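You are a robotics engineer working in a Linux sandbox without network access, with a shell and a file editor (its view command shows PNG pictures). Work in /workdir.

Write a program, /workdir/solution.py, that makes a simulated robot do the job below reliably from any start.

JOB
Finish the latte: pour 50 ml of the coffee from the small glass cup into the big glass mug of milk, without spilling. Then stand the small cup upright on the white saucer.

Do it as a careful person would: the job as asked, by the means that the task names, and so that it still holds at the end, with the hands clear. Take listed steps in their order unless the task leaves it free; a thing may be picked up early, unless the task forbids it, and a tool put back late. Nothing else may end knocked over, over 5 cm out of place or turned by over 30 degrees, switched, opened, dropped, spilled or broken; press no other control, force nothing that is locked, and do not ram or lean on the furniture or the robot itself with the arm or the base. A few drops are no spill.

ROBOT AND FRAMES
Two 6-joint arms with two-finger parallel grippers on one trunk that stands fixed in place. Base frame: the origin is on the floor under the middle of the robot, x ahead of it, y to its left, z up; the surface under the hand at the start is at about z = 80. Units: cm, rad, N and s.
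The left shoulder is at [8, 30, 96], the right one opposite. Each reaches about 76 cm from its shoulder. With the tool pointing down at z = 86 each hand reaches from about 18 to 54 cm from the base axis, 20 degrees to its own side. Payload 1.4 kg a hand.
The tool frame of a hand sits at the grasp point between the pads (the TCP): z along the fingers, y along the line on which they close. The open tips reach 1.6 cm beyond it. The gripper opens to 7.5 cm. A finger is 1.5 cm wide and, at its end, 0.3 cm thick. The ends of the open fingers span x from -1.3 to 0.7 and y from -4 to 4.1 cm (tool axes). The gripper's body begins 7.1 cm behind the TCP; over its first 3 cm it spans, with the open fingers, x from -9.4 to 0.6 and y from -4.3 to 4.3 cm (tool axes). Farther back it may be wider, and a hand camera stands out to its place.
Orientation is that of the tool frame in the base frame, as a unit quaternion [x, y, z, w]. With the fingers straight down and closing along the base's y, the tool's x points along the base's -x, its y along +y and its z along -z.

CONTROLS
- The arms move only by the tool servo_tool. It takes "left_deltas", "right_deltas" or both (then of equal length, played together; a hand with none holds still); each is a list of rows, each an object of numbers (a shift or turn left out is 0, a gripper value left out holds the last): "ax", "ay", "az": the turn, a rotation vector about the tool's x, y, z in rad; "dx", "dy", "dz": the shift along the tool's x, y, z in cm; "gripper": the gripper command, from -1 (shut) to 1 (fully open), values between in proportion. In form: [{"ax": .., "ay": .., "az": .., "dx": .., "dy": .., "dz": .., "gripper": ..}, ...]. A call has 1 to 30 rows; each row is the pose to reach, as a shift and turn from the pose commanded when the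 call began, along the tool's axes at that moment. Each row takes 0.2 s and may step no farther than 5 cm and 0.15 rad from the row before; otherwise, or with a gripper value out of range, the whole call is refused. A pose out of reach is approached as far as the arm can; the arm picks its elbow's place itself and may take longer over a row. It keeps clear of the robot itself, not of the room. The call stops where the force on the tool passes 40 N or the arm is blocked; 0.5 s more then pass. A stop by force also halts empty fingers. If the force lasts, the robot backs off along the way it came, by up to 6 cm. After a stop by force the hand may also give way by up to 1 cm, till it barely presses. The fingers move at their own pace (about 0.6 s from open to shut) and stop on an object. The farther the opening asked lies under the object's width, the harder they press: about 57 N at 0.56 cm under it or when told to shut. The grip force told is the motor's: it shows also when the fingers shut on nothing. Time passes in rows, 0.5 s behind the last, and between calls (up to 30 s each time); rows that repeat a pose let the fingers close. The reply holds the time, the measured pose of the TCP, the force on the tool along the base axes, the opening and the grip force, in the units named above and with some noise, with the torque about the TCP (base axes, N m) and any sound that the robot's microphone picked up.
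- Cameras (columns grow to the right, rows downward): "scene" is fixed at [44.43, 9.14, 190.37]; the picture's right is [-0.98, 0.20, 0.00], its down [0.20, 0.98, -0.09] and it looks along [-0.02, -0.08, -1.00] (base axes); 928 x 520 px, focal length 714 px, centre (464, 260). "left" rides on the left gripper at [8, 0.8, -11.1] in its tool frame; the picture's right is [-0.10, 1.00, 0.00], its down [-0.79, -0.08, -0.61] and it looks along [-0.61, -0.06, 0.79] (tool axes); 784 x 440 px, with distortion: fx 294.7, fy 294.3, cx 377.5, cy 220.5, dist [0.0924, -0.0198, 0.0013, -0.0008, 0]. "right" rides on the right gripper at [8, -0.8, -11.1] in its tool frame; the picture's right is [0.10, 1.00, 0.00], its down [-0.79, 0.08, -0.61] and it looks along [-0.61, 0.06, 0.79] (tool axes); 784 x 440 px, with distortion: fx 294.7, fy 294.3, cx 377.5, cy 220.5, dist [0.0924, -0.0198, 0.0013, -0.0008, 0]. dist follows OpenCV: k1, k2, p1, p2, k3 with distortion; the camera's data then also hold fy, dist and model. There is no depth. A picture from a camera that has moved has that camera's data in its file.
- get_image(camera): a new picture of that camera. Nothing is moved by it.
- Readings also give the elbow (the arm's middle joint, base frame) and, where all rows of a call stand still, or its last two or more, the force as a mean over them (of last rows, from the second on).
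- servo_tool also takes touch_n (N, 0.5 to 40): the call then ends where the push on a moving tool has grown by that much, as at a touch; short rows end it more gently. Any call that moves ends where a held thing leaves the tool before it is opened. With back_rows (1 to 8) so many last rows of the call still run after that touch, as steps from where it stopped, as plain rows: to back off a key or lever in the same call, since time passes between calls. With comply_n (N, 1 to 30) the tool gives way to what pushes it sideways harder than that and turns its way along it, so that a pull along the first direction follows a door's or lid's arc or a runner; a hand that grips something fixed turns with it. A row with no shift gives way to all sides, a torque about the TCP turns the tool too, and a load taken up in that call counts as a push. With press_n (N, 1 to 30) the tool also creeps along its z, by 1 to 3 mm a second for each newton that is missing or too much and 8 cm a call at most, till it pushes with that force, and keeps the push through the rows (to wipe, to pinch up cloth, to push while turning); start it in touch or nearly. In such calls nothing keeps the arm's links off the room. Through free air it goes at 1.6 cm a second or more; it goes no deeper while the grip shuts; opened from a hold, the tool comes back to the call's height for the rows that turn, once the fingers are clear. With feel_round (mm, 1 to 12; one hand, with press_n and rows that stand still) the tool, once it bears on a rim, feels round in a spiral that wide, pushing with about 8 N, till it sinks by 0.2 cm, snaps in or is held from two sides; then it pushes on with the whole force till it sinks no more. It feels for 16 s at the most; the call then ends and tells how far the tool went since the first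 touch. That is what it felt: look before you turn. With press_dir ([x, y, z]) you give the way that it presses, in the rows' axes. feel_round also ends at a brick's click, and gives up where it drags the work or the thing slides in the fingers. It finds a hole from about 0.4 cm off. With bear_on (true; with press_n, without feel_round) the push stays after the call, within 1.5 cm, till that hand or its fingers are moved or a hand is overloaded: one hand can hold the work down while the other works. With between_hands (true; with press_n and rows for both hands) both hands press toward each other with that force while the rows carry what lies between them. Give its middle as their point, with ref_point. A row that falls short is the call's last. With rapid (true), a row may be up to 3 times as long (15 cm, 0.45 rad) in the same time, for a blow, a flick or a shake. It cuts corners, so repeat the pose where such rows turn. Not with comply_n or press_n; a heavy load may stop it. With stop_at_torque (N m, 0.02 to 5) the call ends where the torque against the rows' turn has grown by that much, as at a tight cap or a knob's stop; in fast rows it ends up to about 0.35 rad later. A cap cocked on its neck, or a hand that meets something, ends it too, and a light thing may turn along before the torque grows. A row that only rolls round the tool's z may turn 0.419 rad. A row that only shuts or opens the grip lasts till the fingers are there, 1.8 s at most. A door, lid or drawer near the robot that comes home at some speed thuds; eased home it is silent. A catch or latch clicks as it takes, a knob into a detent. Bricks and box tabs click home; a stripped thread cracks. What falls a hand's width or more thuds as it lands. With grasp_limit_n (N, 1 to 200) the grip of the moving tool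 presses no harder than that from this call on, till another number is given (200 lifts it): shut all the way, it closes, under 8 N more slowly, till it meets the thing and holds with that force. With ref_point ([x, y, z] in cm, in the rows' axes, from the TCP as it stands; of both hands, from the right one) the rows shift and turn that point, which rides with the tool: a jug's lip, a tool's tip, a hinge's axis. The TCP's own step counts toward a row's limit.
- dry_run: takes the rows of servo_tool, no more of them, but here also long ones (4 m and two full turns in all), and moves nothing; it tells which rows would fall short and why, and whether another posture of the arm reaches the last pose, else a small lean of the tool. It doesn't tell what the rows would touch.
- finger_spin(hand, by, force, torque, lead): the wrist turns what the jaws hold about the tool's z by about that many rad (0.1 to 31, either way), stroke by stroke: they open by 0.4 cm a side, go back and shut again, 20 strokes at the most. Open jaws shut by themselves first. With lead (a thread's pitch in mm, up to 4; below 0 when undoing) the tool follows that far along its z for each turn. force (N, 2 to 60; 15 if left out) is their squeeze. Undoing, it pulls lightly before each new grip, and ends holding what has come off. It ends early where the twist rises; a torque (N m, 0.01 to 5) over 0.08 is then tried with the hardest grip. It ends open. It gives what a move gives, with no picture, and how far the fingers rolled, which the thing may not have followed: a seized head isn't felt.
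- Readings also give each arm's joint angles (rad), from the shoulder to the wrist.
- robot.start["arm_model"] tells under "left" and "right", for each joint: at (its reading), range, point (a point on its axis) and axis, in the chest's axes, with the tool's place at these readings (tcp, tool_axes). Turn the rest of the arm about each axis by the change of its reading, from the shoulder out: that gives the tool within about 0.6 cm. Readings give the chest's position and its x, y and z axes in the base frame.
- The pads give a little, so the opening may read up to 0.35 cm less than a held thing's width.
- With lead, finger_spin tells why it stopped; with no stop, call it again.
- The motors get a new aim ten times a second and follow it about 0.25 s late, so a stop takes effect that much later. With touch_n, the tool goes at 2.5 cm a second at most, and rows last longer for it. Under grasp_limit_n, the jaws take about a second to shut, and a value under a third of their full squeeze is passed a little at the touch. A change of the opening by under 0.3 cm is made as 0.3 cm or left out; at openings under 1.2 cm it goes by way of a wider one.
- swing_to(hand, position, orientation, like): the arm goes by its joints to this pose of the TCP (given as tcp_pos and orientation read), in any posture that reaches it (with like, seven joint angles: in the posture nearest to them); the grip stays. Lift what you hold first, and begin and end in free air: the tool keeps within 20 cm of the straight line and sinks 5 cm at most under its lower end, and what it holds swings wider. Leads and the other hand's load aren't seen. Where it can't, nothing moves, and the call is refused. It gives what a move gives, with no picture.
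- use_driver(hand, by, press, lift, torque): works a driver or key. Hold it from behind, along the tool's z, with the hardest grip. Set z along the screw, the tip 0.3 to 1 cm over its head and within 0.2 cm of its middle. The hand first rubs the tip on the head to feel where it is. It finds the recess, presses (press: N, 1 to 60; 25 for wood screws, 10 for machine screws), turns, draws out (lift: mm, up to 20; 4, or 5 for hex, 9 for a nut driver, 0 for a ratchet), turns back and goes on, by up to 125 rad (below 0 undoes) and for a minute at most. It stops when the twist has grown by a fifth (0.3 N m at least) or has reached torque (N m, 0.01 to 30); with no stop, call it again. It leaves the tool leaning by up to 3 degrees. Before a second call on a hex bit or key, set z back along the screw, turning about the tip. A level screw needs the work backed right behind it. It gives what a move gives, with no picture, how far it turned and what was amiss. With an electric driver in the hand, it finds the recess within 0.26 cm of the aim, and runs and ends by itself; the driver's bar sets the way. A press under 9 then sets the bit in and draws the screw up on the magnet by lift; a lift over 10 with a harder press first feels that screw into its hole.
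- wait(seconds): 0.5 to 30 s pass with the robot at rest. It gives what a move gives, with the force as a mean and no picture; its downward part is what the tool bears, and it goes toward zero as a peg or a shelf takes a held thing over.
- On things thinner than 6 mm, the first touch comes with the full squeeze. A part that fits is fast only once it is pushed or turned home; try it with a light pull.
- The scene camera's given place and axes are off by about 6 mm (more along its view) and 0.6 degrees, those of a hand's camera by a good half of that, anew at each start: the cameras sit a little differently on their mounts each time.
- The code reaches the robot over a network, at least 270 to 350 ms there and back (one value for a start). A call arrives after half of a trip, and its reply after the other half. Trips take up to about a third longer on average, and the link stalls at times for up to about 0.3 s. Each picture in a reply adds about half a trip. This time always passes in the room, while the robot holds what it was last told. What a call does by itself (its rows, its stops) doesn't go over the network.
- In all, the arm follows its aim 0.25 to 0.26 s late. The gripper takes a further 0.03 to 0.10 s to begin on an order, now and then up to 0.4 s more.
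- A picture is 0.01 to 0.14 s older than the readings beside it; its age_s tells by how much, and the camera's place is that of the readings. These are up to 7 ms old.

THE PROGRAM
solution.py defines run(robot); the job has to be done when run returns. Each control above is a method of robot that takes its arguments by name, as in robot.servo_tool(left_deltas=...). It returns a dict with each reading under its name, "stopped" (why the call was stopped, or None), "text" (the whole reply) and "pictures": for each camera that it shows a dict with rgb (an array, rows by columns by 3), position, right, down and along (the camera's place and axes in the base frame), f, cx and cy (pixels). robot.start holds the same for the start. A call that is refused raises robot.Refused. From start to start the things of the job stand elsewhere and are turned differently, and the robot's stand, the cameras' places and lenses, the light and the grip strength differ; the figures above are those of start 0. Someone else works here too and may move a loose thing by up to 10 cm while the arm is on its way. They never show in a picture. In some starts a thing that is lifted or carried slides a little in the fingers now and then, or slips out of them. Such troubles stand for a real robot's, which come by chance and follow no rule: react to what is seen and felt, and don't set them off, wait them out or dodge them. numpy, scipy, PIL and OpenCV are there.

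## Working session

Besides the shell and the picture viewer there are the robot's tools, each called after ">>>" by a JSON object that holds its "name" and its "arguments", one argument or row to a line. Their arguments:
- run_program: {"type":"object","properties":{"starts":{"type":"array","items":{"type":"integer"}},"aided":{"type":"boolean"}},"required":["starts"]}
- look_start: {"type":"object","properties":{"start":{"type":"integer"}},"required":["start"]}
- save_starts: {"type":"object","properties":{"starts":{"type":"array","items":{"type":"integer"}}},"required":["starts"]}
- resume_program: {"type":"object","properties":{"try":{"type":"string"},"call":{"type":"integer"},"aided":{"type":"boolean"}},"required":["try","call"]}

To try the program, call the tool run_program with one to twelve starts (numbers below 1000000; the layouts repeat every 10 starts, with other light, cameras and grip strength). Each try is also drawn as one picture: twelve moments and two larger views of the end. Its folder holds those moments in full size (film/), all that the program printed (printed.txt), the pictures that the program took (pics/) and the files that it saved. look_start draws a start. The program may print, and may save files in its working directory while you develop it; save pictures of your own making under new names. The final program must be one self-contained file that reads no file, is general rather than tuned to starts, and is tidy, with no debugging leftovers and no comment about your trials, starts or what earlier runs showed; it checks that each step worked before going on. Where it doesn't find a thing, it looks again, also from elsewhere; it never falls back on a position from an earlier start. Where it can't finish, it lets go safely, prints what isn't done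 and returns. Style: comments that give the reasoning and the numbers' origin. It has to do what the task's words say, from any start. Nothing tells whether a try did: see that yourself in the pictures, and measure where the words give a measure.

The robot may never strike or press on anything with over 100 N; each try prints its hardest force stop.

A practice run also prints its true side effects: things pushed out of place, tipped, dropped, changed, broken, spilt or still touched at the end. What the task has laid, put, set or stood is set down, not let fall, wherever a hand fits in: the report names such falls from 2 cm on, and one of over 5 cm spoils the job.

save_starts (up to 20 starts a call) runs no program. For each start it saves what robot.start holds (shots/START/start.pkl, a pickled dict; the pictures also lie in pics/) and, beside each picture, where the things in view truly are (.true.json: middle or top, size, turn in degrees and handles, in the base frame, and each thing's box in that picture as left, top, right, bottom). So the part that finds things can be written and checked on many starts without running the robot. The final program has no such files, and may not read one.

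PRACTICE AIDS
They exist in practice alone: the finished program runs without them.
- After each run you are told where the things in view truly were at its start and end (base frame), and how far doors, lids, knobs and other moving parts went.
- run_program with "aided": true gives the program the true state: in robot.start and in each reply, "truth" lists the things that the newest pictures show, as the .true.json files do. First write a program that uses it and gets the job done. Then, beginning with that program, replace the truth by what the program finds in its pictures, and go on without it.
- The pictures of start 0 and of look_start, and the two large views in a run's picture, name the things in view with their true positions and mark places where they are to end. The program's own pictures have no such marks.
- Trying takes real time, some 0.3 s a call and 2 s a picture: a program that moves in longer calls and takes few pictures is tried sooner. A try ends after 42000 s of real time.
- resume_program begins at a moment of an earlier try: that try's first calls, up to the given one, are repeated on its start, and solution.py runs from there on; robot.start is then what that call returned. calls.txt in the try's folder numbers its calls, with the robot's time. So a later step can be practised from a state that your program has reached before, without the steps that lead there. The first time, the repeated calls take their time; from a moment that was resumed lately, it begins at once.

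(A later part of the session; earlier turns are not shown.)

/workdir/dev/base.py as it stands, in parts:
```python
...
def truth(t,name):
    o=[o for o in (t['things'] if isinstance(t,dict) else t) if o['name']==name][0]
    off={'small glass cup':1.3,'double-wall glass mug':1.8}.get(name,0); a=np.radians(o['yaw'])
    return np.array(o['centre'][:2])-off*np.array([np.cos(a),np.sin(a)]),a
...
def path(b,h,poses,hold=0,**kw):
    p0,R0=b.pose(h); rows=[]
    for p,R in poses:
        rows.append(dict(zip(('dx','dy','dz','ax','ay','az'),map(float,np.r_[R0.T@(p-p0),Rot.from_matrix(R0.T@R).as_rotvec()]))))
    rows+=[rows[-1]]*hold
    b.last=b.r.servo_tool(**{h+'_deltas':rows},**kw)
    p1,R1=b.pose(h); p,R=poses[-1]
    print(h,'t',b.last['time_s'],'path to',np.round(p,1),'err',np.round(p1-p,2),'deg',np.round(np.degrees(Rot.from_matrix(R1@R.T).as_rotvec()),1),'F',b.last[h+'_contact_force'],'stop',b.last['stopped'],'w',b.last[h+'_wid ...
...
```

>>> {"name": "resume_program", "arguments": {
  "try": "006_start0",
  "call": 8,
  "aided": true
}}

```text
start 0: the program ran to its end; ended at 59 s after 17 calls; force stops 0; side effects: espresso glass is still touched; picture: runs/010_start0/film.png
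truly, at the start (base frame, cm): small glass cup middle [45.3, 0.2, 83.8], turned -109.0 degrees; double-wall glass mug middle [58.7, 19.1, 85.2], turned 153.0 degrees; saucer middle [59.1, -19.7, 81.0], turned 74.0 degrees; used vanilla coffee capsule middle [61.7, 38.7, 81.4], turned -86.0 degrees; folding cup shelf middle [60.1, 52.9, 94.5], turned to 92.0 degrees (shut 0.0, open 92.0); steam wand middle [67.1, 45.8, 94.0], turned to 0.0 degrees (shut 0.0, open 72.0); dark coffee capsule middle [78.3, -32.1, 81.8], turned -38.0 degrees; decaf coffee capsule middle [77.4, -41.6, 81.8], turned 55.0 degrees; milk thermometer middle [77.9, 29.0, 81.2], turned 103.0 degrees; dark coffee capsule middle [82.8, -32.5, 81.8], turned 62.0 degrees; mild coffee capsule middle [82.7, -36.9, 81.8], turned 104.0 degrees; wooden capsule tray middle [82.5, -39.5, 80.9], turned -93.0 degrees; decaf coffee capsule middle [82.3, -41.8, 81.8], turned -180.0 degrees; steam espresso machine middle [76.4, 56.8, 95.6], turned -55.0 degrees
truly, at the end (base frame, cm): small glass cup middle [45.2, 0.9, 94.0], turned -107.0 degrees; double-wall glass mug middle [58.7, 19.1, 85.2], turned 153.0 degrees; saucer middle [59.1, -19.7, 81.0], turned 74.0 degrees; milk spout middle [83.2, -6.8, 97.9], turned to 0.0 degrees (shut 0.0, open 75.0); dark coffee capsule middle [78.3, -32.1, 81.8], turned -38.0 degrees; decaf coffee capsule middle [77.4, -41.6, 81.8], turned 55.0 degrees; froth dial middle [84.2, -11.4, 102.9], turned to 60.0 degrees (shut -60.0, open 60.0); milk container lid middle [85.1, -12.1, 95.1], turned -98.0 degrees; clear milk container middle [85.1, -12.1, 92.4], turned -98.0 degrees; dark coffee capsule middle [82.8, -32.5, 81.8], turned 62.0 degrees; mild coffee capsule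 middle [82.7, -36.9, 81.8], turned 104.0 degrees; frother button middle [87.3, 11.2, 86.6], slid to -0.0 (shut 0.0, open 0.2); wooden capsule tray middle [82.5, -39.5, 80.9], turned -93.0 degrees; black drip tray middle [86.6, -3.8, 81.5], turned -98.0 degrees; decaf coffee capsule middle [82.3, -41.8, 81.8], turned -180.0 degrees
truly, parts that move: folding cup shelf turns from 0 (shut) to 92 (open) degrees: 92 at the start, 92 to 92 on the way, 92 at the end; steam wand turns from 0 (shut) to 72 (open) degrees: 0 at the start, 0 to 0 on the way, 0 at the end; frother button slides from 0 (shut) to 2 (open) mm: -0 at the start, -0 to -0 on the way, -0 at the end; milk spout turns from 0 (shut) to 75 (open) degrees: 0 at the start, 0 to 0 on the way, 0 at the end; froth dial turns from -60 (shut) to 60 (open) degrees: 60 at the start, 60 to 60 on the way, 60 at the end; latte machine capsule lid turns from 0 (shut) to 85 (open) degrees: -0 at the start, -0 to -0 on the way, -0 at the end; steam machine brew button slides from 0 (shut) to 2 (open) mm: -0 at the start, -0 to -0 on the way, -0 at the end; cup size dial turns from -50 (shut) to 50 (open) degrees: -50 at the start, -50 to -50 on the way, -50 at the end
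left t 18.7 to [46.4  1.  84.5] err [-0.14  0.04  0.1 ] deg [0. 0. 0.] F [-3.6, 2.1, 0.7] stop None []
left t 19.9 to [46.4  1.  84.5] err [-0.03  0.   -0.07] deg [-0.   0.1  0.1] F [-2.7, 2.0, 0.5] stop None []
5.39 56.0 [([45.3, 0.2, 83.8], -109.0, 0, [80.0, 87.6])]
left t 25.7 to [46.5  0.9 88.5] err [-0.58  0.32 -1.9 ] deg [1.2 2.4 0.2] F [-0.9, 1.0, -3.7] stop None []
left t 28.8 to [46.5  0.9 97.5] err [-0.18  0.19  0.13] deg [0.3 0.1 0.1] F [4.8, -1.4, -0.4] stop None []
left t 36.2 to [57.4 11.9 97.3] err [-0.06 -0.36  1.03] deg [-0.9 -0.7 -1. ] F [-4.5, 4.2, -2.2] stop None []
5.52 57.2 [([57.1, 10.4, 95.2], -14.0, 4, [91.0, 99.3])]
left t 43.8 to [46.4  1.1 97.6] err [ 0.19  0.17 -0.17] deg [ 0.5 -0.5  1.7] F [-6.4, 1.9, -3.1] stop None []
5.52 56.6 [([45.3, 1.0, 94.0], -107.0, 8, [89.6, 98.4])]
left t 51.2 to [57.4 11.9 97.3] err [ 0.11 -0.49 -0.01] deg [-0.5  0.4 -1.8] F [-7.4, 6.1, -4.4] stop None []
5.5 56.8 [([57.2, 10.4, 94.1], -15.0, 5, [89.9, 98.3])]
left t 58.6 to [46.4  1.1 97.6] err [ 0.19  0.02 -0.19] deg [ 0.5 -0.1  1.5] F [-4.0, 1.3, -2.8] stop None []
5.5 57.4 [([45.2, 0.9, 94.0], -107.0, 8, [89.6, 98.3])]
```

```bash
cd /workdir/runs; python3 - <<'E'
import cv2,numpy as np,pickle
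def f(r,n,x0=270,x1=530,y0=0,y1=330):
    im=cv2.imread(f'{r}_start0/'+n+'.png')[y0:y1,x0:x1][::-1,::-1].copy(); cv2.putText(im,r+n,(5,20),0,.7,(0,255,255),2); 
    d=pickle.load(open(f'{r}_start0/'+n+'.pkl','rb')); print(r,n,d['left_width'],d['left_grasp_force'],[(o['centre'],o['tilt']) for o in d['truth'] if 'small' in o['name']],d['left_tcp_pos'])
    return im
cv2.imwrite('/workdir/dev/c.png',np.hstack([f('010',n) for n in 'shut up13 n0 m0 n1'.split()]+[f('009','k7')]))
E
```

```text
010 shut 5.39 56.0 [([45.3, 0.2, 83.8], 0)] [46.53, 0.91, 84.46]
010 up13 5.39 56.0 [([45.1, 0.4, 96.8], 1)] [46.35, 1.1, 97.59]
010 n0 5.52 57.2 [([57.1, 10.4, 95.2], 4)] [57.34, 11.54, 98.33]
010 m0 5.52 56.6 [([45.3, 1.0, 94.0], 8)] [46.54, 1.27, 97.42]
010 n1 5.5 56.8 [([57.2, 10.4, 94.1], 5)] [57.51, 11.41, 97.29]
009 k7 5.52 34.1 [([57.0, 9.7, 96.9], 4)] [56.04, 10.59, 97.61]
```

View /workdir/dev/c.png

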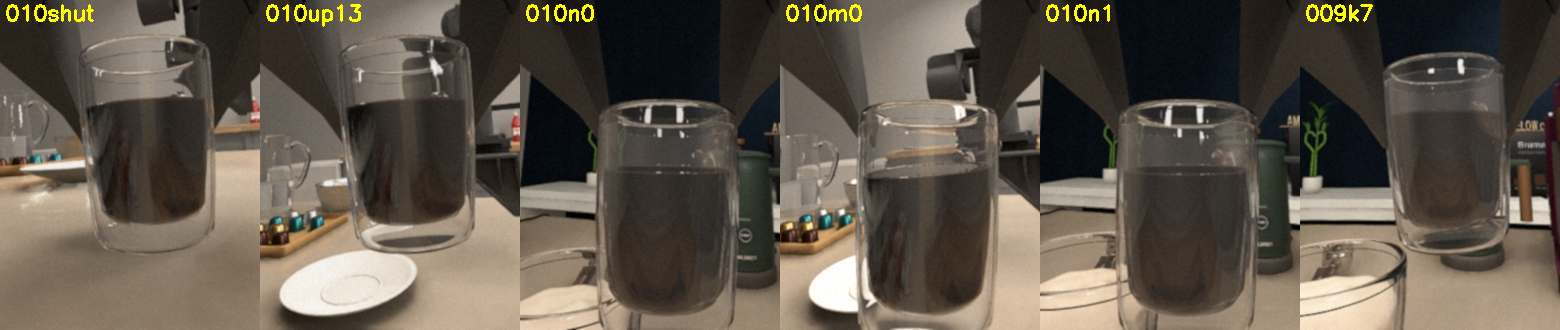

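```bash
cd /workdir
cat > dev/prof.py <<'E'
import pickle,numpy as np,cv2
def undist(c,s=1):
    K=np.array([[c['f'],0,c['cx']],[0,c['fy'],c['cy']],[0,0,1]])
    return cv2.undistort(c['rgb'],K,np.array(c['dist']))
out=[]
for r,n in (('010','shut'),('003','at')):
    d=pickle.load(open(f'runs/{r}_start0/{n}.pkl','rb')); c=d['pictures']['left']
    im=undist(c)[:,:,::-1]; x0,y0=305,70; s=4.5
    g=cv2.resize(im[y0:y0+240,x0:x0+170],None,fx=s,fy=s,interpolation=cv2.INTER_CUBIC)
    g=(255*(g/255.)**0.7).astype(np.uint8)
    for v in range(80,310,20): cv2.line(g,(0,int((v-y0+.5)*s)),(15,int((v-y0+.5)*s)),(0,255,255),1); cv2.putText(g,str(v),(17,int((v-y0+.5)*s)+5),0,.45,(0,255,255),1)
    for u in range(320,470,20): cv2.line(g,(int((u-x0+.5)*s),0),(int((u-x0+.5)*s),15),(0,255,255),1); cv2.putText(g,str(u),(int((u-x0+.5)*s)-14,28),0,.45,(0,255,255),1)
    out.append(g); print(c['position'],c['along'],c['right'])
cv2.imwrite('dev/c.png',np.hstack(out))
E
python3 dev/prof.py
```

```text
[43.7  14.26 83.54] [ 0.2075 -0.9735  0.0965] [0.9725 0.2159 0.0871]
[40.93 13.75 86.09] [ 0.3655 -0.9278 -0.0758] [0.93   0.3607 0.0698]
```

View /workdir/dev/c.png

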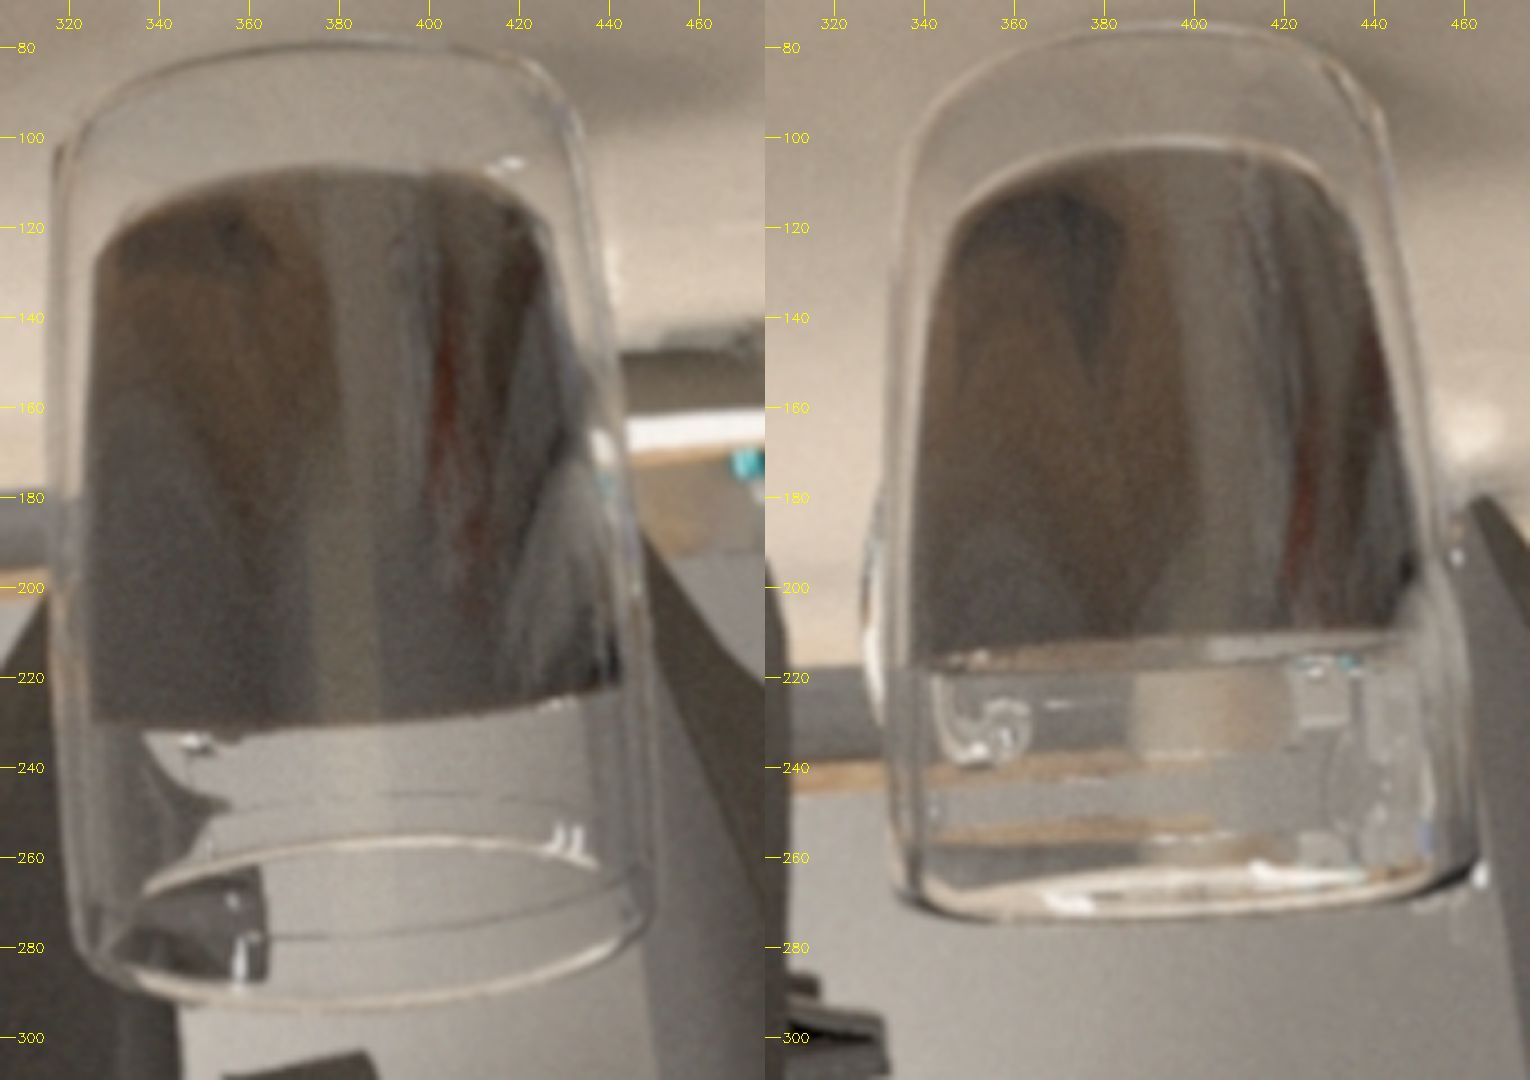

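```bash
cd /workdir; cat > dev/see.py <<'E'
import cv2
import numpy as np
from scipy.ndimage import map_coordinates
from scipy.spatial.transform import Rotation

UP = np.array([0.0, 0.0, 1.0])
GLASS = np.array([(2.0, 0.0), (2.25, 0.2), (2.38, 0.7), (2.57, 2.3), (2.73, 4.9), (2.8, 7.3)])
BOWL = np.array([(1.35, 1.0), (1.75, 1.15), (1.98, 1.5), (2.17, 2.3), (2.36, 4.0), (2.43, 5.4), (2.52, 7.6)])
CUP_RIM = (2.66, 7.5)

def turn(v):
    return Rotation.from_rotvec(v).as_matrix()

def circle(radius, z, count=48):
    a = np.arange(count) * 2 * np.pi / count
    return np.column_stack([radius * np.cos(a), radius * np.sin(a), np.full(count, z)])

class View:
    def __init__(self, picture):
        self.eye = np.array(picture["position"], float)
        self.axes = np.array([picture["right"], picture["down"], picture["along"]], float)
        self.focal = np.array([picture["f"], picture.get("fy", picture["f"])])
        self.centre = np.array([picture["cx"], picture["cy"]])
        self.rgb = np.ascontiguousarray(picture["rgb"])
        if "dist" in picture:
            lens = np.array([[self.focal[0], 0, self.centre[0]], [0, self.focal[1], self.centre[1]], [0, 0, 1]])
            self.rgb = cv2.undistort(self.rgb, lens, np.array(picture["dist"], float))
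        grey = self.rgb.astype(np.float32).mean(axis=2)
        self.shade = np.log(grey + 0.25 * np.percentile(grey, 90))
        self._edges = {}

    def project(self, points):
        local = (points - self.eye) @ self.axes.T
        return self.centre + self.focal * local[..., :2] / np.maximum(local[..., 2:], 1.0)

    def edges(self, blur):
        if blur not in self._edges:
            def slopes(s):
                im = cv2.GaussianBlur(self.shade, (0, 0), s)
                return cv2.Sobel(im, -1, 1, 0) / 8, cv2.Sobel(im, -1, 0, 1) / 8
            gx, gy = slopes(blur)
            fx, fy = slopes(0.9)
            size = np.hypot(fx, fy) + 1e-6
            weight = np.tanh(size / 0.04) / size ** 2
            lines = [cv2.GaussianBlur(m * weight, (0, 0), blur + 0.3) for m in (fx * fx - fy * fy, 2 * fx * fy)]
            self._edges[blur] = np.dstack([gx * blur / 0.08, gy * blur / 0.08] + lines)
        return self._edges[blur]

    def match(self, points, tangents, blur):
        """-> (step, line) for each point"""
        px = self.project(points)
        t = self.project(points + 0.05 * tangents) - px
        t /= np.linalg.norm(t, axis=-1, keepdims=True) + 1e-9
        nx, ny = t[..., 1], -t[..., 0]
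        flat = px.reshape(-1, px.shape[-2], 2).astype(np.float32)
        e = cv2.remap(self.edges(blur), flat, None, cv2.INTER_LINEAR).reshape(px.shape[:-1] + (4,))
        across = e[..., 0] * nx + e[..., 1] * ny
        step = across / np.sqrt(1 + e[..., 0] ** 2 + e[..., 1] ** 2)
        return step, e[..., 2] * (nx * nx - ny * ny) + e[..., 3] * 2 * nx * ny

def silhouette(view, profile, place, axes, count=64):
    cloud = np.vstack([circle(r, z, 72) for r, z in profile])
    px = view.project(place + cloud @ axes.T).astype(np.float32)
    order = cv2.convexHull(px, clockwise=False, returnPoints=False)[:, 0]
    order = np.append(order, order[0])
    run = np.append(0, np.cumsum(np.linalg.norm(np.diff(px[order], axis=0), axis=1)))
    at = np.arange(count) * run[-1] / count
    pick = lambda s: np.column_stack([np.interp(s % run[-1], run, cloud[order, k]) for k in range(3)])
    points = pick(at)
    ahead = pick(at + 2.0) - pick(at - 2.0)
    return points, ahead

def fit_pose(view, outline, place, axes, spread, lean, rounds=14, seed=0):
    rng = np.random.default_rng(seed)
    scale = np.append(np.broadcast_to(spread, 3), [lean, lean])
    mean, cov = np.zeros(5), np.eye(5)
    for k in range(rounds):
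        blur = (4.0, 2.5, 1.5, 1.0)[min(3, k * 4 // (rounds - 2))]
        m = mean * scale
        points, tangents, steps, lines = outline(view, place + m[:3], turn(axes[:, :2] @ m[3:]) @ axes)
        tries = rng.multivariate_normal(mean, cov, 3000 if k < 2 else 500)
        d = tries * scale
        R = turn(d[:, 3:] @ axes[:, :2].T) @ axes
        RT = R.transpose(0, 2, 1)
        step, line = view.match(place + d[:, None, :3] + points @ RT, tangents @ RT, blur)
        score = step @ steps + line @ lines
        rank = np.argsort(0.004 * (tries ** 2).sum(axis=1) - score)[:40]
        mean = tries[rank[:15]].mean(axis=0)
        cov = np.cov(tries[rank].T) * 1.5 + 0.15 * cov * 0.5
    m = mean * scale
    return place + m[:3], turn(axes[:, :2] @ m[3:]) @ axes, score[rank[0]]

def bowl_up_to(level):
    return np.vstack([BOWL[BOWL[:, 1] < level], [np.interp(level, BOWL[:, 1], BOWL[:, 0]), level]])

def cup_outline(level):
    def outline(view, place, axes):
        coffee, coffee_way = silhouette(view, bowl_up_to(level), place, axes, 56)
        keep = coffee[:, 2] < level - 0.05
        coffee, coffee_way = coffee[keep], coffee_way[keep]
        glass, glass_way = silhouette(view, GLASS, place, axes, 72)
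        keep = glass[:, 2] < GLASS[-1, 1] - 0.05
        glass, glass_way = glass[keep], glass_way[keep]
        rim = circle(*CUP_RIM, 40)
        rim_way = np.cross(UP, rim)
        steps = np.concatenate([np.full(len(coffee), 0.5 / len(coffee)), np.zeros(len(glass) + len(rim))])
        lines = np.concatenate([np.zeros(len(coffee)), np.full(len(glass), 0.5 / len(glass)), np.full(len(rim), 0.4 / len(rim))])
        return np.vstack([coffee, glass, rim]), np.vstack([coffee_way, glass_way, rim_way]), steps, lines
    return outline
E
cat > dev/t1.py <<'E'
import sys,pickle,time; sys.path.insert(0,'dev')
import see
from see import *
from base import truth
def load(r,n):
    d=pickle.load(open(f'runs/{r}_start0/{n}.pkl','rb')); h=list(d['pictures'])[0]; return d,View(d['pictures'][h]),h
def draw(v,pts,S=300,lab=''):
    px=v.project(pts); c=px.mean(0); w=int(max(np.ptp(px,axis=0))*0.62); s=S/(2*w)
    M=np.array([[-s,0,S/2+s*c[0]],[0,-s,S/2+s*c[1]]]); im=cv2.warpAffine(v.rgb[:,:,::-1].copy(),M,(S,S),flags=cv2.INTER_CUBIC)
    for p in px@M[:,:2].T+M[:,2]: cv2.circle(im,(int(p[0]*8),int(p[1]*8)),6,(0,255,0),-1,cv2.LINE_AA,3)
    cv2.putText(im,lab,(3,14),0,.5,(0,255,255),1); return im
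if __name__=='__main__':
  out=[]
  for r,n,lv in (('002','left_a',5.2),('002','right_a',5.2),('002','left_b',5.2),('002','right_b',5.2),('003','at',5.2),('004','pre',5.2),('004','at',5.2),('010','shut',5.2),('004','t0',5.2),('004','back2',2.6),('005','back2',4),('010','n0',5.2)):
    d,v,h=load(r,n); c,_=truth(d['truth'],'small glass cup'); z=[o for o in d['truth'] if 'small' in o['name']][0]['centre'][2]-3.8
    p0=np.r_[c,z]; t=time.time(); o=cup_outline(lv)
    p,A,s=fit_pose(v,o,p0,np.eye(3),1.2,0.06)
    p2,A2,s2=fit_pose(v,cup_outline(2.0),p0+[1,-1,0.5],np.eye(3),1.2,0.06,seed=1)
    print(r,n,(p-p0).round(2),np.degrees(A[:2,2]).round(1),round(s,2),'|',(p2-p).round(2),np.degrees(A2[:2,2]).round(1),round(s2,2),round(time.time()-t,2))
    out.append(draw(v,p+o(v,p,A)[0]@A.T,380,r+n))
  cv2.imwrite('dev/c.png',np.vstack([np.hstack(out[i:i+4]) for i in (0,4,8)]))
E
python3 dev/t1.py
```

```text
002 left_a [ 0.18  0.62 -0.66] [-0.1 -3.1] 0.95 | [-0.03  0.05 -0.01] [ 0.1 -3.4] 0.95 1.12
002 right_a [-0.27  0.99  0.72] [1.5 0.7] 0.82 | [-0.17  0.67 -0.05] [ 3.5 -2.6] 0.68 1.0
002 left_b [ 0.48  0.27 -0.7 ] [-1.9  0.6] 0.84 | [-0.02  0.08 -0.  ] [-1.8  0.7] 0.84 1.02
002 right_b [-0.52  0.24  0.82] [-1.6 -4.6] 0.81 | [-0.04 -0.09 -0.  ] [-1.8 -4.6] 0.81 1.0
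003 at [ 0.64  0.81 -0.36] [-1.1 -0. ] 0.83 | [ 0.    0.03 -0.01] [-1.1 -0.2] 0.81 0.91
004 pre [ 0.56  0.29 -0.52] [-0.3  0.7] 0.79 | [-0.04  0.09 -0.02] [0.1 0. ] 0.82 0.62
004 at [ 0.76  0.77 -0.51] [-0.2 -1.3] 0.79 | [-0.01  0.01 -0.01] [-0.3 -1.2] 0.8 0.64
010 shut [ 0.84  0.73 -0.53] [-0.7  0.6] 0.73 | [-0.02 -0.    0.  ] [-0.7  0.6] 0.76 0.65
004 t0 [-0.1   0.57 -0.51] [2.8 0.4] 0.74 | [ 0.17 -0.08  0.04] [2.  1.4] 0.74 0.79
004 back2 [ 0.05  0.39 -0.55] [1.5 1.8] 0.76 | [-0.02 -0.01 -0.  ] [1.5 1.9] 0.74 0.63
005 back2 [ 0.42  0.46 -0.73] [-1.5  3.4] 0.7 | [-0.05  0.03 -0.01] [-1.4  3.6] 0.72 0.62
010 n0 [-0.62  0.9  -0.46] [ 9.3 -0.7] 0.65 | [-0.37 -0.26 -0.12] [ 8.3 -0.7] 0.68 0.62
```

View /workdir/dev/c.png

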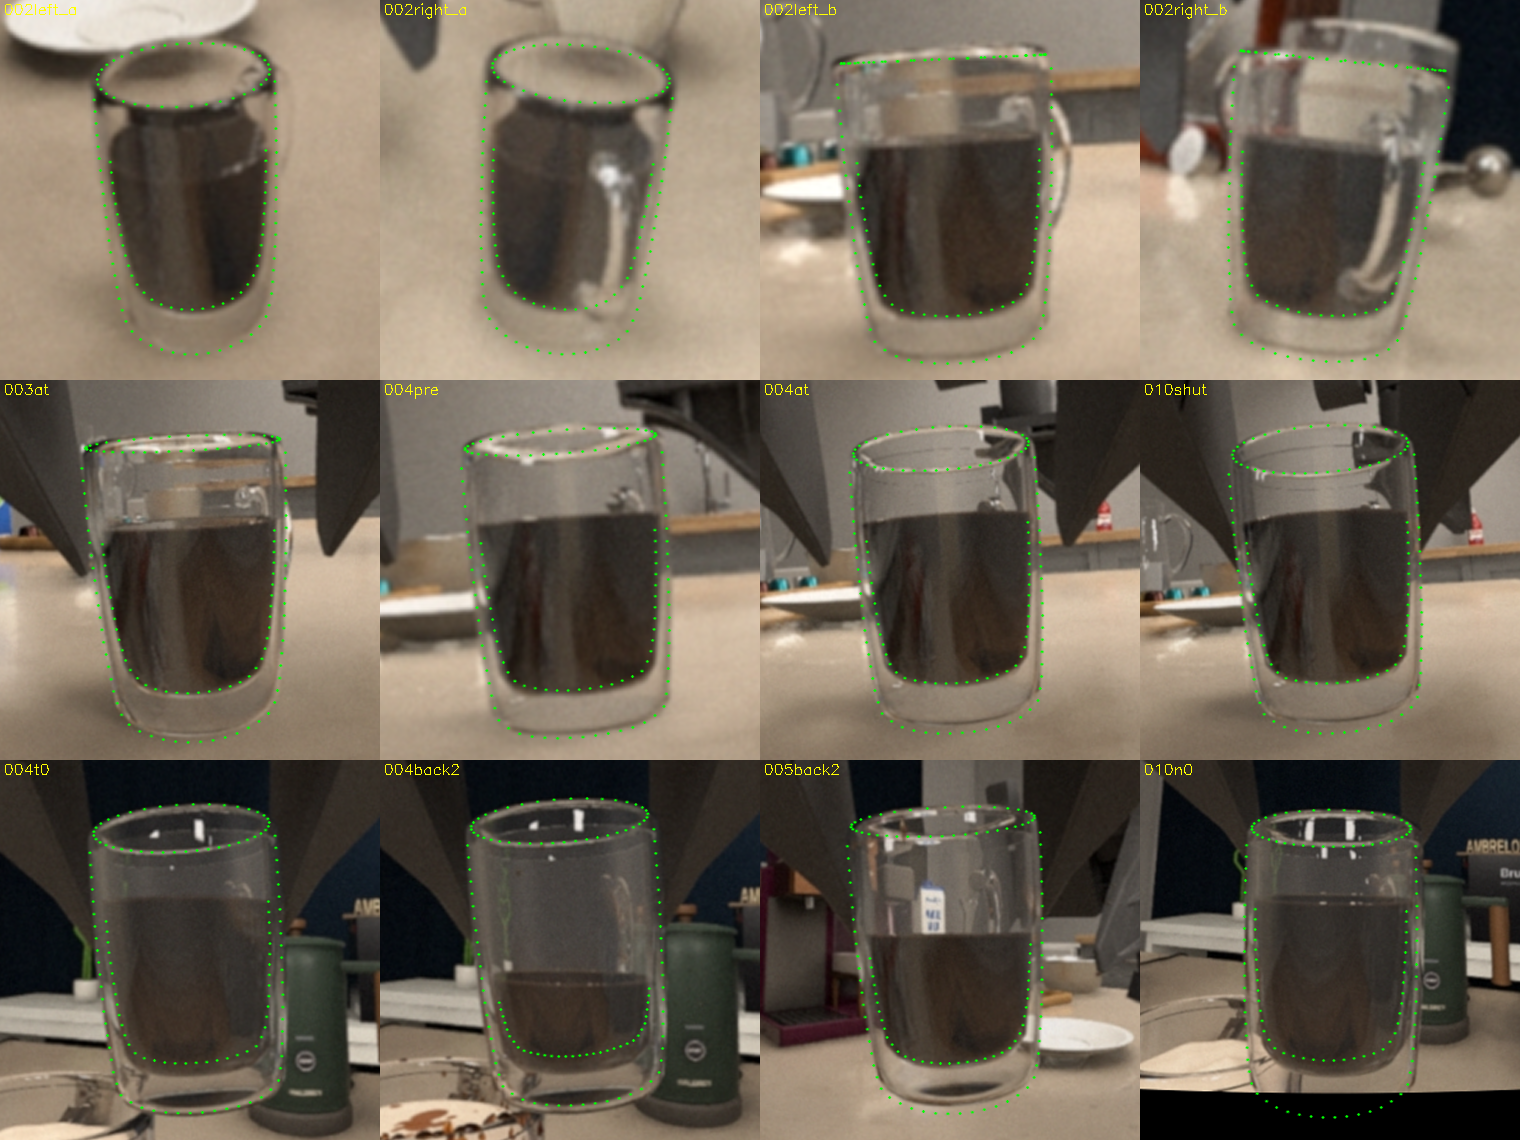

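```bash
cd /workdir
python3 - <<'E'
import re
s=open('dev/see.py').read()
a=s.index('        self.rgb = np.ascontiguousarray'); b=s.index('        grey =')
s=s[:a]+'''        self.bulge = picture.get("dist", (0.0, 0.0))[:2]
        self.rgb = np.ascontiguousarray(picture["rgb"])
'''+s[b:]
s=s.replace('''        return self.centre + self.focal * local[..., :2] / np.maximum(local[..., 2:], 1.0)
''','''        flat = local[..., :2] / np.maximum(local[..., 2:], 1.0)
        r2 = np.minimum(flat[..., :1] ** 2 + flat[..., 1:] ** 2, 3.0)
        return self.centre + self.focal * flat * (1 + self.bulge[0] * r2 + self.bulge[1] * r2 ** 2)
''')
s=s.replace('''        flat = px.reshape(-1, px.shape[-2], 2).astype(np.float32)
        e = cv2.remap(self.edges(blur), flat, None, cv2.INTER_LINEAR).reshape(px.shape[:-1] + (4,))
''','''        e = self.sample(self.edges(blur), px)
''')
s=s.replace('''    def match(''','''    @staticmethod
    def sample(image, px):
        rows = px.reshape(-1, px.shape[-2], 2).astype(np.float32)
        parts = [cv2.remap(image, rows[k:k + 30000], None, cv2.INTER_LINEAR) for k in range(0, len(rows), 30000)]
        return np.concatenate(parts).reshape(px.shape[:-1] + image.shape[2:])

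    def match(''')
open('dev/see.py','w').write(s)
E
cat > dev/t2.py <<'E'
import sys; sys.path.insert(0,'dev')
from t1 import *
def sc(v,o,p,A):
    P,T,st,li=o(v,p,A); a,b=v.match(p+P@A.T,T@A.T,1.0); return a@st+b@li
def refine(D,iters=5):
    for it in range(iters):
        for d in D: d[2],d[3],_=fit_pose(d[0],cup_outline(d[1]),d[2],d[3],0.25 if it else 1.0,0.03 if it else 0.06)
        tot=lambda:np.mean([sc(d[0],cup_outline(d[1]),d[2],d[3]) for d in D])
        best=tot()
        for arr,idx in [(see.GLASS,(i,0)) for i in range(len(see.GLASS)-1)]+[(see.GLASS,(1,1))]+[(see.BOWL,(i,0)) for i in range(6)]+[(see.BOWL,(0,1)),(see.BOWL,(1,1)),(see.CUP_RIM,0)]:
            x0=arr[idx]; bx=x0
            for dx in (-.2,-.1,-.05,-.02,.02,.05,.1,.2):
                arr[idx]=x0+dx; s=tot()
                if s>best+2e-4: best=s; bx=x0+dx
            arr[idx]=bx
        print(it,round(best,3),see.GLASS.round(2).tolist(),see.BOWL.round(2).tolist(),see.CUP_RIM.round(2),flush=True)
if __name__=='__main__':
    see.CUP_RIM=np.array(see.CUP_RIM); see.GLASS[0,0]=1.7; see.GLASS[1]=2.15,0.25
    D=[]
    for r,n,lv in (('002','left_a',5.2),('002','left_b',5.2),('002','left_c',5.2),('002','right_b',5.2),('003','at',5.2),('003','pre',5.2),('004','pre',5.2),('004','at',5.2),('010','shut',5.2),('005','at',5.2),('005','t0',5.2),('005','back2',4),('003','up13',5.2)):
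        d,v,h=load(r,n); c,_=truth(d['truth'],'small glass cup'); z=[o for o in d['truth'] if 'small' in o['name']][0]['centre'][2]-3.8
        D.append([v,lv,np.r_[c,z],np.eye(3),np.r_[c,z],r+n])
    refine(D)
    for d in D: print(d[5],(d[2]-d[4]).round(2),np.degrees(d[3][:2,2]).round(1))
E
python3 dev/t2.py
cat > dev/t3.py <<'E'
import sys,json; sys.path.insert(0,'dev')
from t1 import *
# radial profiles of line/step response about the true axis, at rim height
for nm,z,rs in (('small glass cup',87.5,np.arange(2.2,3.1,.1)),('double-wall glass mug',90.3,np.arange(3.8,4.8,.1)),('saucer',82,np.arange(7,7.9,.1))):
    acc=[];errs=[]
    for s in range(0,60,2):
        d=pickle.load(open(f'shots/{s}/start.pkl','rb')); v=View(d['pictures']['scene']); t=json.load(open(f'shots/{s}/pics/000_scene.true.json'))
        c,_=truth(t,nm); g=np.mgrid[-3:3.01:.1,-3:3.01:.1].reshape(2,-1).T; G=np.c_[c+g,np.zeros(len(g))]
        row=[]
        for r in rs:
            C=circle(r,z); st,li=v.match(G[:,None]+C,np.cross(UP,C),0.7); row.append((li.mean(1).max(),st.mean(1).max(),-st.mean(1).min()))
            if abs(r-rs[5])<1e-6: errs.append(g[li.mean(1).argmax()])
        acc.append(row)
    print(nm,rs.round(1)); print(np.mean(acc,0).T.round(2)); print('err rms',np.sqrt(np.mean(np.square(errs),0)),np.abs(errs).max(0))
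E
python3 dev/t3.py
```

```text
0 0.844 [[1.5, 0.0], [2.15, 0.25], [2.33, 0.7], [2.52, 2.3], [2.71, 4.9], [2.8, 7.3]] [[1.55, 1.02], [1.85, 1.17], [2.03, 1.5], [2.17, 2.3], [2.38, 4.0], [2.43, 5.4], [2.52, 7.6]] [2.56 7.5 ]
1 0.85 [[1.5, 0.0], [2.2, 0.25], [2.35, 0.7], [2.54, 2.3], [2.71, 4.9], [2.8, 7.3]] [[1.65, 1.02], [1.9, 1.17], [2.05, 1.5], [2.19, 2.3], [2.38, 4.0], [2.45, 5.4], [2.52, 7.6]] [2.54 7.5 ]
2 0.852 [[1.5, 0.0], [2.25, 0.25], [2.37, 0.7], [2.54, 2.3], [2.73, 4.9], [2.8, 7.3]] [[1.75, 1.02], [1.92, 1.17], [2.07, 1.5], [2.19, 2.3], [2.4, 4.0], [2.45, 5.4], [2.52, 7.6]] [2.54 7.5 ]
3 0.854 [[1.5, 0.0], [2.3, 0.25], [2.39, 0.7], [2.56, 2.3], [2.75, 4.9], [2.8, 7.3]] [[1.8, 1.02], [1.97, 1.17], [2.07, 1.5], [2.21, 2.3], [2.42, 4.0], [2.45, 5.4], [2.52, 7.6]] [2.54 7.5 ]
4 0.854 [[1.5, 0.0], [2.35, 0.25], [2.39, 0.7], [2.56, 2.3], [2.75, 4.9], [2.8, 7.3]] [[1.85, 1.02], [1.99, 1.17], [2.09, 1.5], [2.21, 2.3], [2.42, 4.0], [2.47, 5.4], [2.52, 7.6]] [2.54 7.5 ]
002left_a [ 0.27  0.31 -0.71] [-0.4 -1.6]
002left_b [ 0.48  0.23 -0.66] [-1.8  0.9]
002left_c [ 0.48  0.37 -0.37] [-1.6  3. ]
002right_b [-0.47  0.37  0.84] [-1.3 -5. ]
003at [ 0.73  0.58 -0.32] [-1.2  0.8]
003pre [ 0.46  0.26 -0.57] [-2.4  1.7]
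004pre [ 0.58  0.12 -0.52] [-0.6  1.1]
004at [ 0.8   0.62 -0.47] [-0.2 -1.9]
010shut [ 0.85  0.7  -0.42] [-0.3 -1.3]
005at [ 0.78  0.67 -0.46] [-0.2 -2.2]
005t0 [ 0.59  0.75 -0.74] [-0.7 -0.8]
005back2 [ 0.52  0.34 -0.67] [-0.7  2.8]
003up13 [ 0.84  0.37 -0.36] [-2.2  3.5]
small glass cup [2.2 2.3 2.4 2.5 2.6 2.7 2.8 2.9 3. ]
[[0.86 0.88 0.88 0.85 0.84 0.84 0.85 0.83 0.74]
 [0.21 0.19 0.14 0.13 0.12 0.12 0.12 0.12 0.11]
 [0.82 0.82 0.84 0.79 0.75 0.78 0.77 0.78 0.65]]
err rms [0.68847658 0.5946988 ] [1.3 1.3]
double-wall glass mug [3.8 3.9 4.  4.1 4.2 4.3 4.4 4.5 4.6 4.7]
[[0.77 0.77 0.75 0.75 0.75 0.74 0.74 0.72 0.7  0.68]
 [0.59 0.56 0.6  0.69 0.68 0.56 0.42 0.36 0.34 0.37]
 [0.15 0.17 0.2  0.25 0.29 0.28 0.21 0.28 0.4  0.44]]
err rms [0.72571804 0.62849025] [1.6 1.6]
saucer [7.  7.1 7.2 7.3 7.4 7.5 7.6 7.7 7.8 7.9]
[[0.53 0.62 0.71 0.81 0.88 0.88 0.83 0.75 0.69 0.66]
 [0.38 0.42 0.52 0.7  0.83 0.85 0.78 0.56 0.39 0.3 ]
 [0.05 0.04 0.04 0.03 0.03 0.03 0.03 0.03 0.04 0.11]]
err rms [0.71600745 0.64368729] [1.6 1.4]
```

```bash
cd /workdir; python3 - <<'E'
s=open('dev/see.py').read()
a=s.index('GLASS ='); b=s.index('def turn')
s=s[:a]+'''COUNTER = 80.0
GLASS = np.array([(1.9, 0.1), (2.28, 0.27), (2.39, 0.7), (2.55, 2.3), (2.73, 4.9), (2.8, 7.3)])
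BOWL = np.array([(1.7, 1.02), (1.93, 1.17), (2.06, 1.5), (2.2, 2.3), (2.39, 4.0), (2.45, 5.4), (2.52, 7.6)])
CUP_RIM = (2.56, 7.5)
MUG_RIM = (4.3, 10.3)
SAUCER_RIM = (7.45, 2.0)

'''+s[b:]
s+='''

def ring_match(view, places, radius, z, blur):
    ring = circle(radius, z, 36)
    return view.match(places[:, None] + ring, np.cross(UP, ring), blur)

def ring_shade(view, places, radius, z):
    return view.sample(view.shade, view.project(places[:, None] + circle(radius, z, 16)))

def counter_shade(view):
    spots = np.mgrid[30:65:1.0, -25:25:1.0, COUNTER:COUNTER + 1].reshape(3, 1, -1).transpose(1, 2, 0)
    return np.median(view.sample(view.shade, view.project(spots)))

def cup_score(view, places):
    line = ring_match(view, places, CUP_RIM[0] + 0.06, CUP_RIM[1], 0.8)[1].mean(axis=1)
    around = np.percentile(ring_shade(view, places, 4.2, 5.0), 30, axis=1) - counter_shade(view)
    return line + np.clip(around + 0.2, -0.5, 0.0)

def mug_score(view, places):
    line = ring_match(view, places, *MUG_RIM, 0.8)[1].mean(axis=1)
    foam = ring_shade(view, places, 2.3, 8.5).min(axis=1) - counter_shade(view)
    return line + np.clip(foam + 0.1, -0.5, 0.0)

def saucer_score(view, places):
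    step = -ring_match(view, places, *SAUCER_RIM, 1.0)[0].mean(axis=1)
    white = np.median(ring_shade(view, places, 5.5, 1.5), axis=1) - counter_shade(view)
    return -step + np.clip(white, -0.5, 0.0)

def grid(x0, x1, y0, y1, pitch):
    xy = np.mgrid[x0:x1:pitch, y0:y1:pitch].reshape(2, -1).T
    return np.column_stack([xy, np.full(len(xy), COUNTER)])

def handle_scores(view, place, arc):
    ways = np.arange(120) * np.pi / 60
    out = np.column_stack([np.cos(ways), np.sin(ways), np.zeros(120)])
    side = np.cross(UP, out)
    fine = cv2.GaussianBlur(view.shade, (0, 0), 0.6)
    rough = np.abs(cv2.Laplacian(fine, -1))
    rough = cv2.GaussianBlur(rough, (0, 0), 1.0)
    points = place + out[:, None] * arc[:, :1] + UP * arc[:, 1:]
    on = view.sample(rough, view.project(points))
    off = np.maximum(*[view.sample(rough, view.project(points + k * side[:, None])) for k in (-1.1, 1.1)])
    return ways, np.log(on / off).mean(axis=1)
'''
open('dev/see.py','w').write(s)
E
cat > dev/t4.py <<'E'
import sys,json; sys.path.insert(0,'dev')
from t1 import *
G=grid(24,78,-48,48,0.3)
for s in range(60):
    d=pickle.load(open(f'shots/{s}/start.pkl','rb')); v=View(d['pictures']['scene']); t=json.load(open(f'shots/{s}/pics/000_scene.true.json'))
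    o=f'{s:2d}'; t0=time.time()
    for nm,fn in (('small glass cup',cup_score),('double-wall glass mug',mug_score),('saucer',saucer_score)):
        c,ha=truth(t,nm); sc=fn(v,G); near=np.linalg.norm(G[:,:2]-c,axis=1)<3
        i=np.argmax(np.where(near,sc,-9)); j=np.argmax(np.where(near,-9,sc))
        o+=f' | {sc[i]:.2f} {sc[j]:.2f}{"!" if sc[j]>sc[i]-0.15 else " "}'
        if nm!='saucer':
            arc=np.array([(3.7,6.0),(4.2,5.9),(4.7,5.5),(5.05,4.9),(5.1,4.2)]) if 'small' in nm else np.array([(5.4,8.9),(6.2,8.9),(7,8.4),(7.6,7.4),(7.7,6.2)])
            w,h=handle_scores(v,G[i],arc); e=(np.degrees(w-ha)+180)%360-180
            o+=f' h {e[h.argmax()]:4.0f} {h[abs(e)<12].max():.2f} {h[abs(e)>20].max():.2f}{"!" if h[abs(e)>20].max()>h[abs(e)<12].max()-0.2 else " "}'
    if '!' in o or s<6: print(o,round(time.time()-t0,1))
E
python3 dev/t4.py
```

```text
 0 | 0.83 0.31  h    1 2.30 0.30  | 0.72 0.24  h   -3 1.64 0.30  | 0.83 0.19  2.7
 1 | 0.81 0.38  h    1 2.80 0.90  | 0.74 0.29  h    2 2.22 0.37  | 0.70 0.22  1.8
 2 | 0.83 0.36  h    5 2.79 0.62  | 0.69 0.30  h    2 1.53 0.28  | 0.86 0.21  1.9
 3 | 0.85 0.49  h    2 1.84 0.41  | 0.75 0.34  h   -1 0.66 0.54! | 0.77 0.31  1.6
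 4 | 0.84 0.46  h    4 1.72 0.47  | 0.77 0.33  h   -2 1.03 0.34  | 0.90 0.25  1.6
 5 | 0.83 0.47  h   -4 2.20 1.05  | 0.77 0.37  h    0 0.79 0.48  | 0.70 0.25  1.7
 8 | 0.75 0.44  h   -5 1.52 0.69  | 0.72 0.33  h    4 1.12 0.92! | 0.90 0.27  1.5
10 | 0.85 0.27  h   -2 3.50 0.41  | 0.73 0.32  h   -3 0.49 0.29! | 0.88 0.31  1.6
15 | 0.84 0.52  h   -7 2.35 0.45  | 0.72 0.60! h   -3 1.12 0.44  | 0.64 0.33  2.1
18 | 0.83 0.48  h   -5 1.67 0.57  | 0.62 0.37  h -104 0.09 0.84! | 0.88 0.31  1.9
28 | 0.86 0.46  h   -2 2.06 0.47  | 0.56 0.32  h   19 0.00 0.42! | 0.89 0.29  1.6
32 | 0.80 0.40  h   -1 1.63 0.60  | 0.78 0.37  h -166 0.23 0.26! | 0.73 0.31  1.7
33 | 0.85 0.50  h    2 1.44 0.30  | 0.75 0.35  h -112 0.38 0.83! | 0.71 0.23  1.8
38 | 0.75 0.50  h   -2 2.43 0.48  | 0.64 0.37  h   16 0.09 0.36! | 0.90 0.27  2.3
46 | 0.84 0.45  h   -1 2.00 0.29  | 0.74 0.29  h   -1 0.72 0.53! | 0.88 0.30  1.7
48 | 0.84 0.48  h   -2 1.66 0.51  | 0.62 0.34  h -101 0.01 0.87! | 0.89 0.31  1.8
50 | 0.84 0.28  h   -5 3.00 0.51  | 0.74 0.32  h   -3 0.49 0.33! | 0.86 0.35  1.8
58 | 0.80 0.38  h   -2 3.40 1.17  | 0.58 0.30  h  -38 0.64 1.00! | 0.91 0.20  1.8
```

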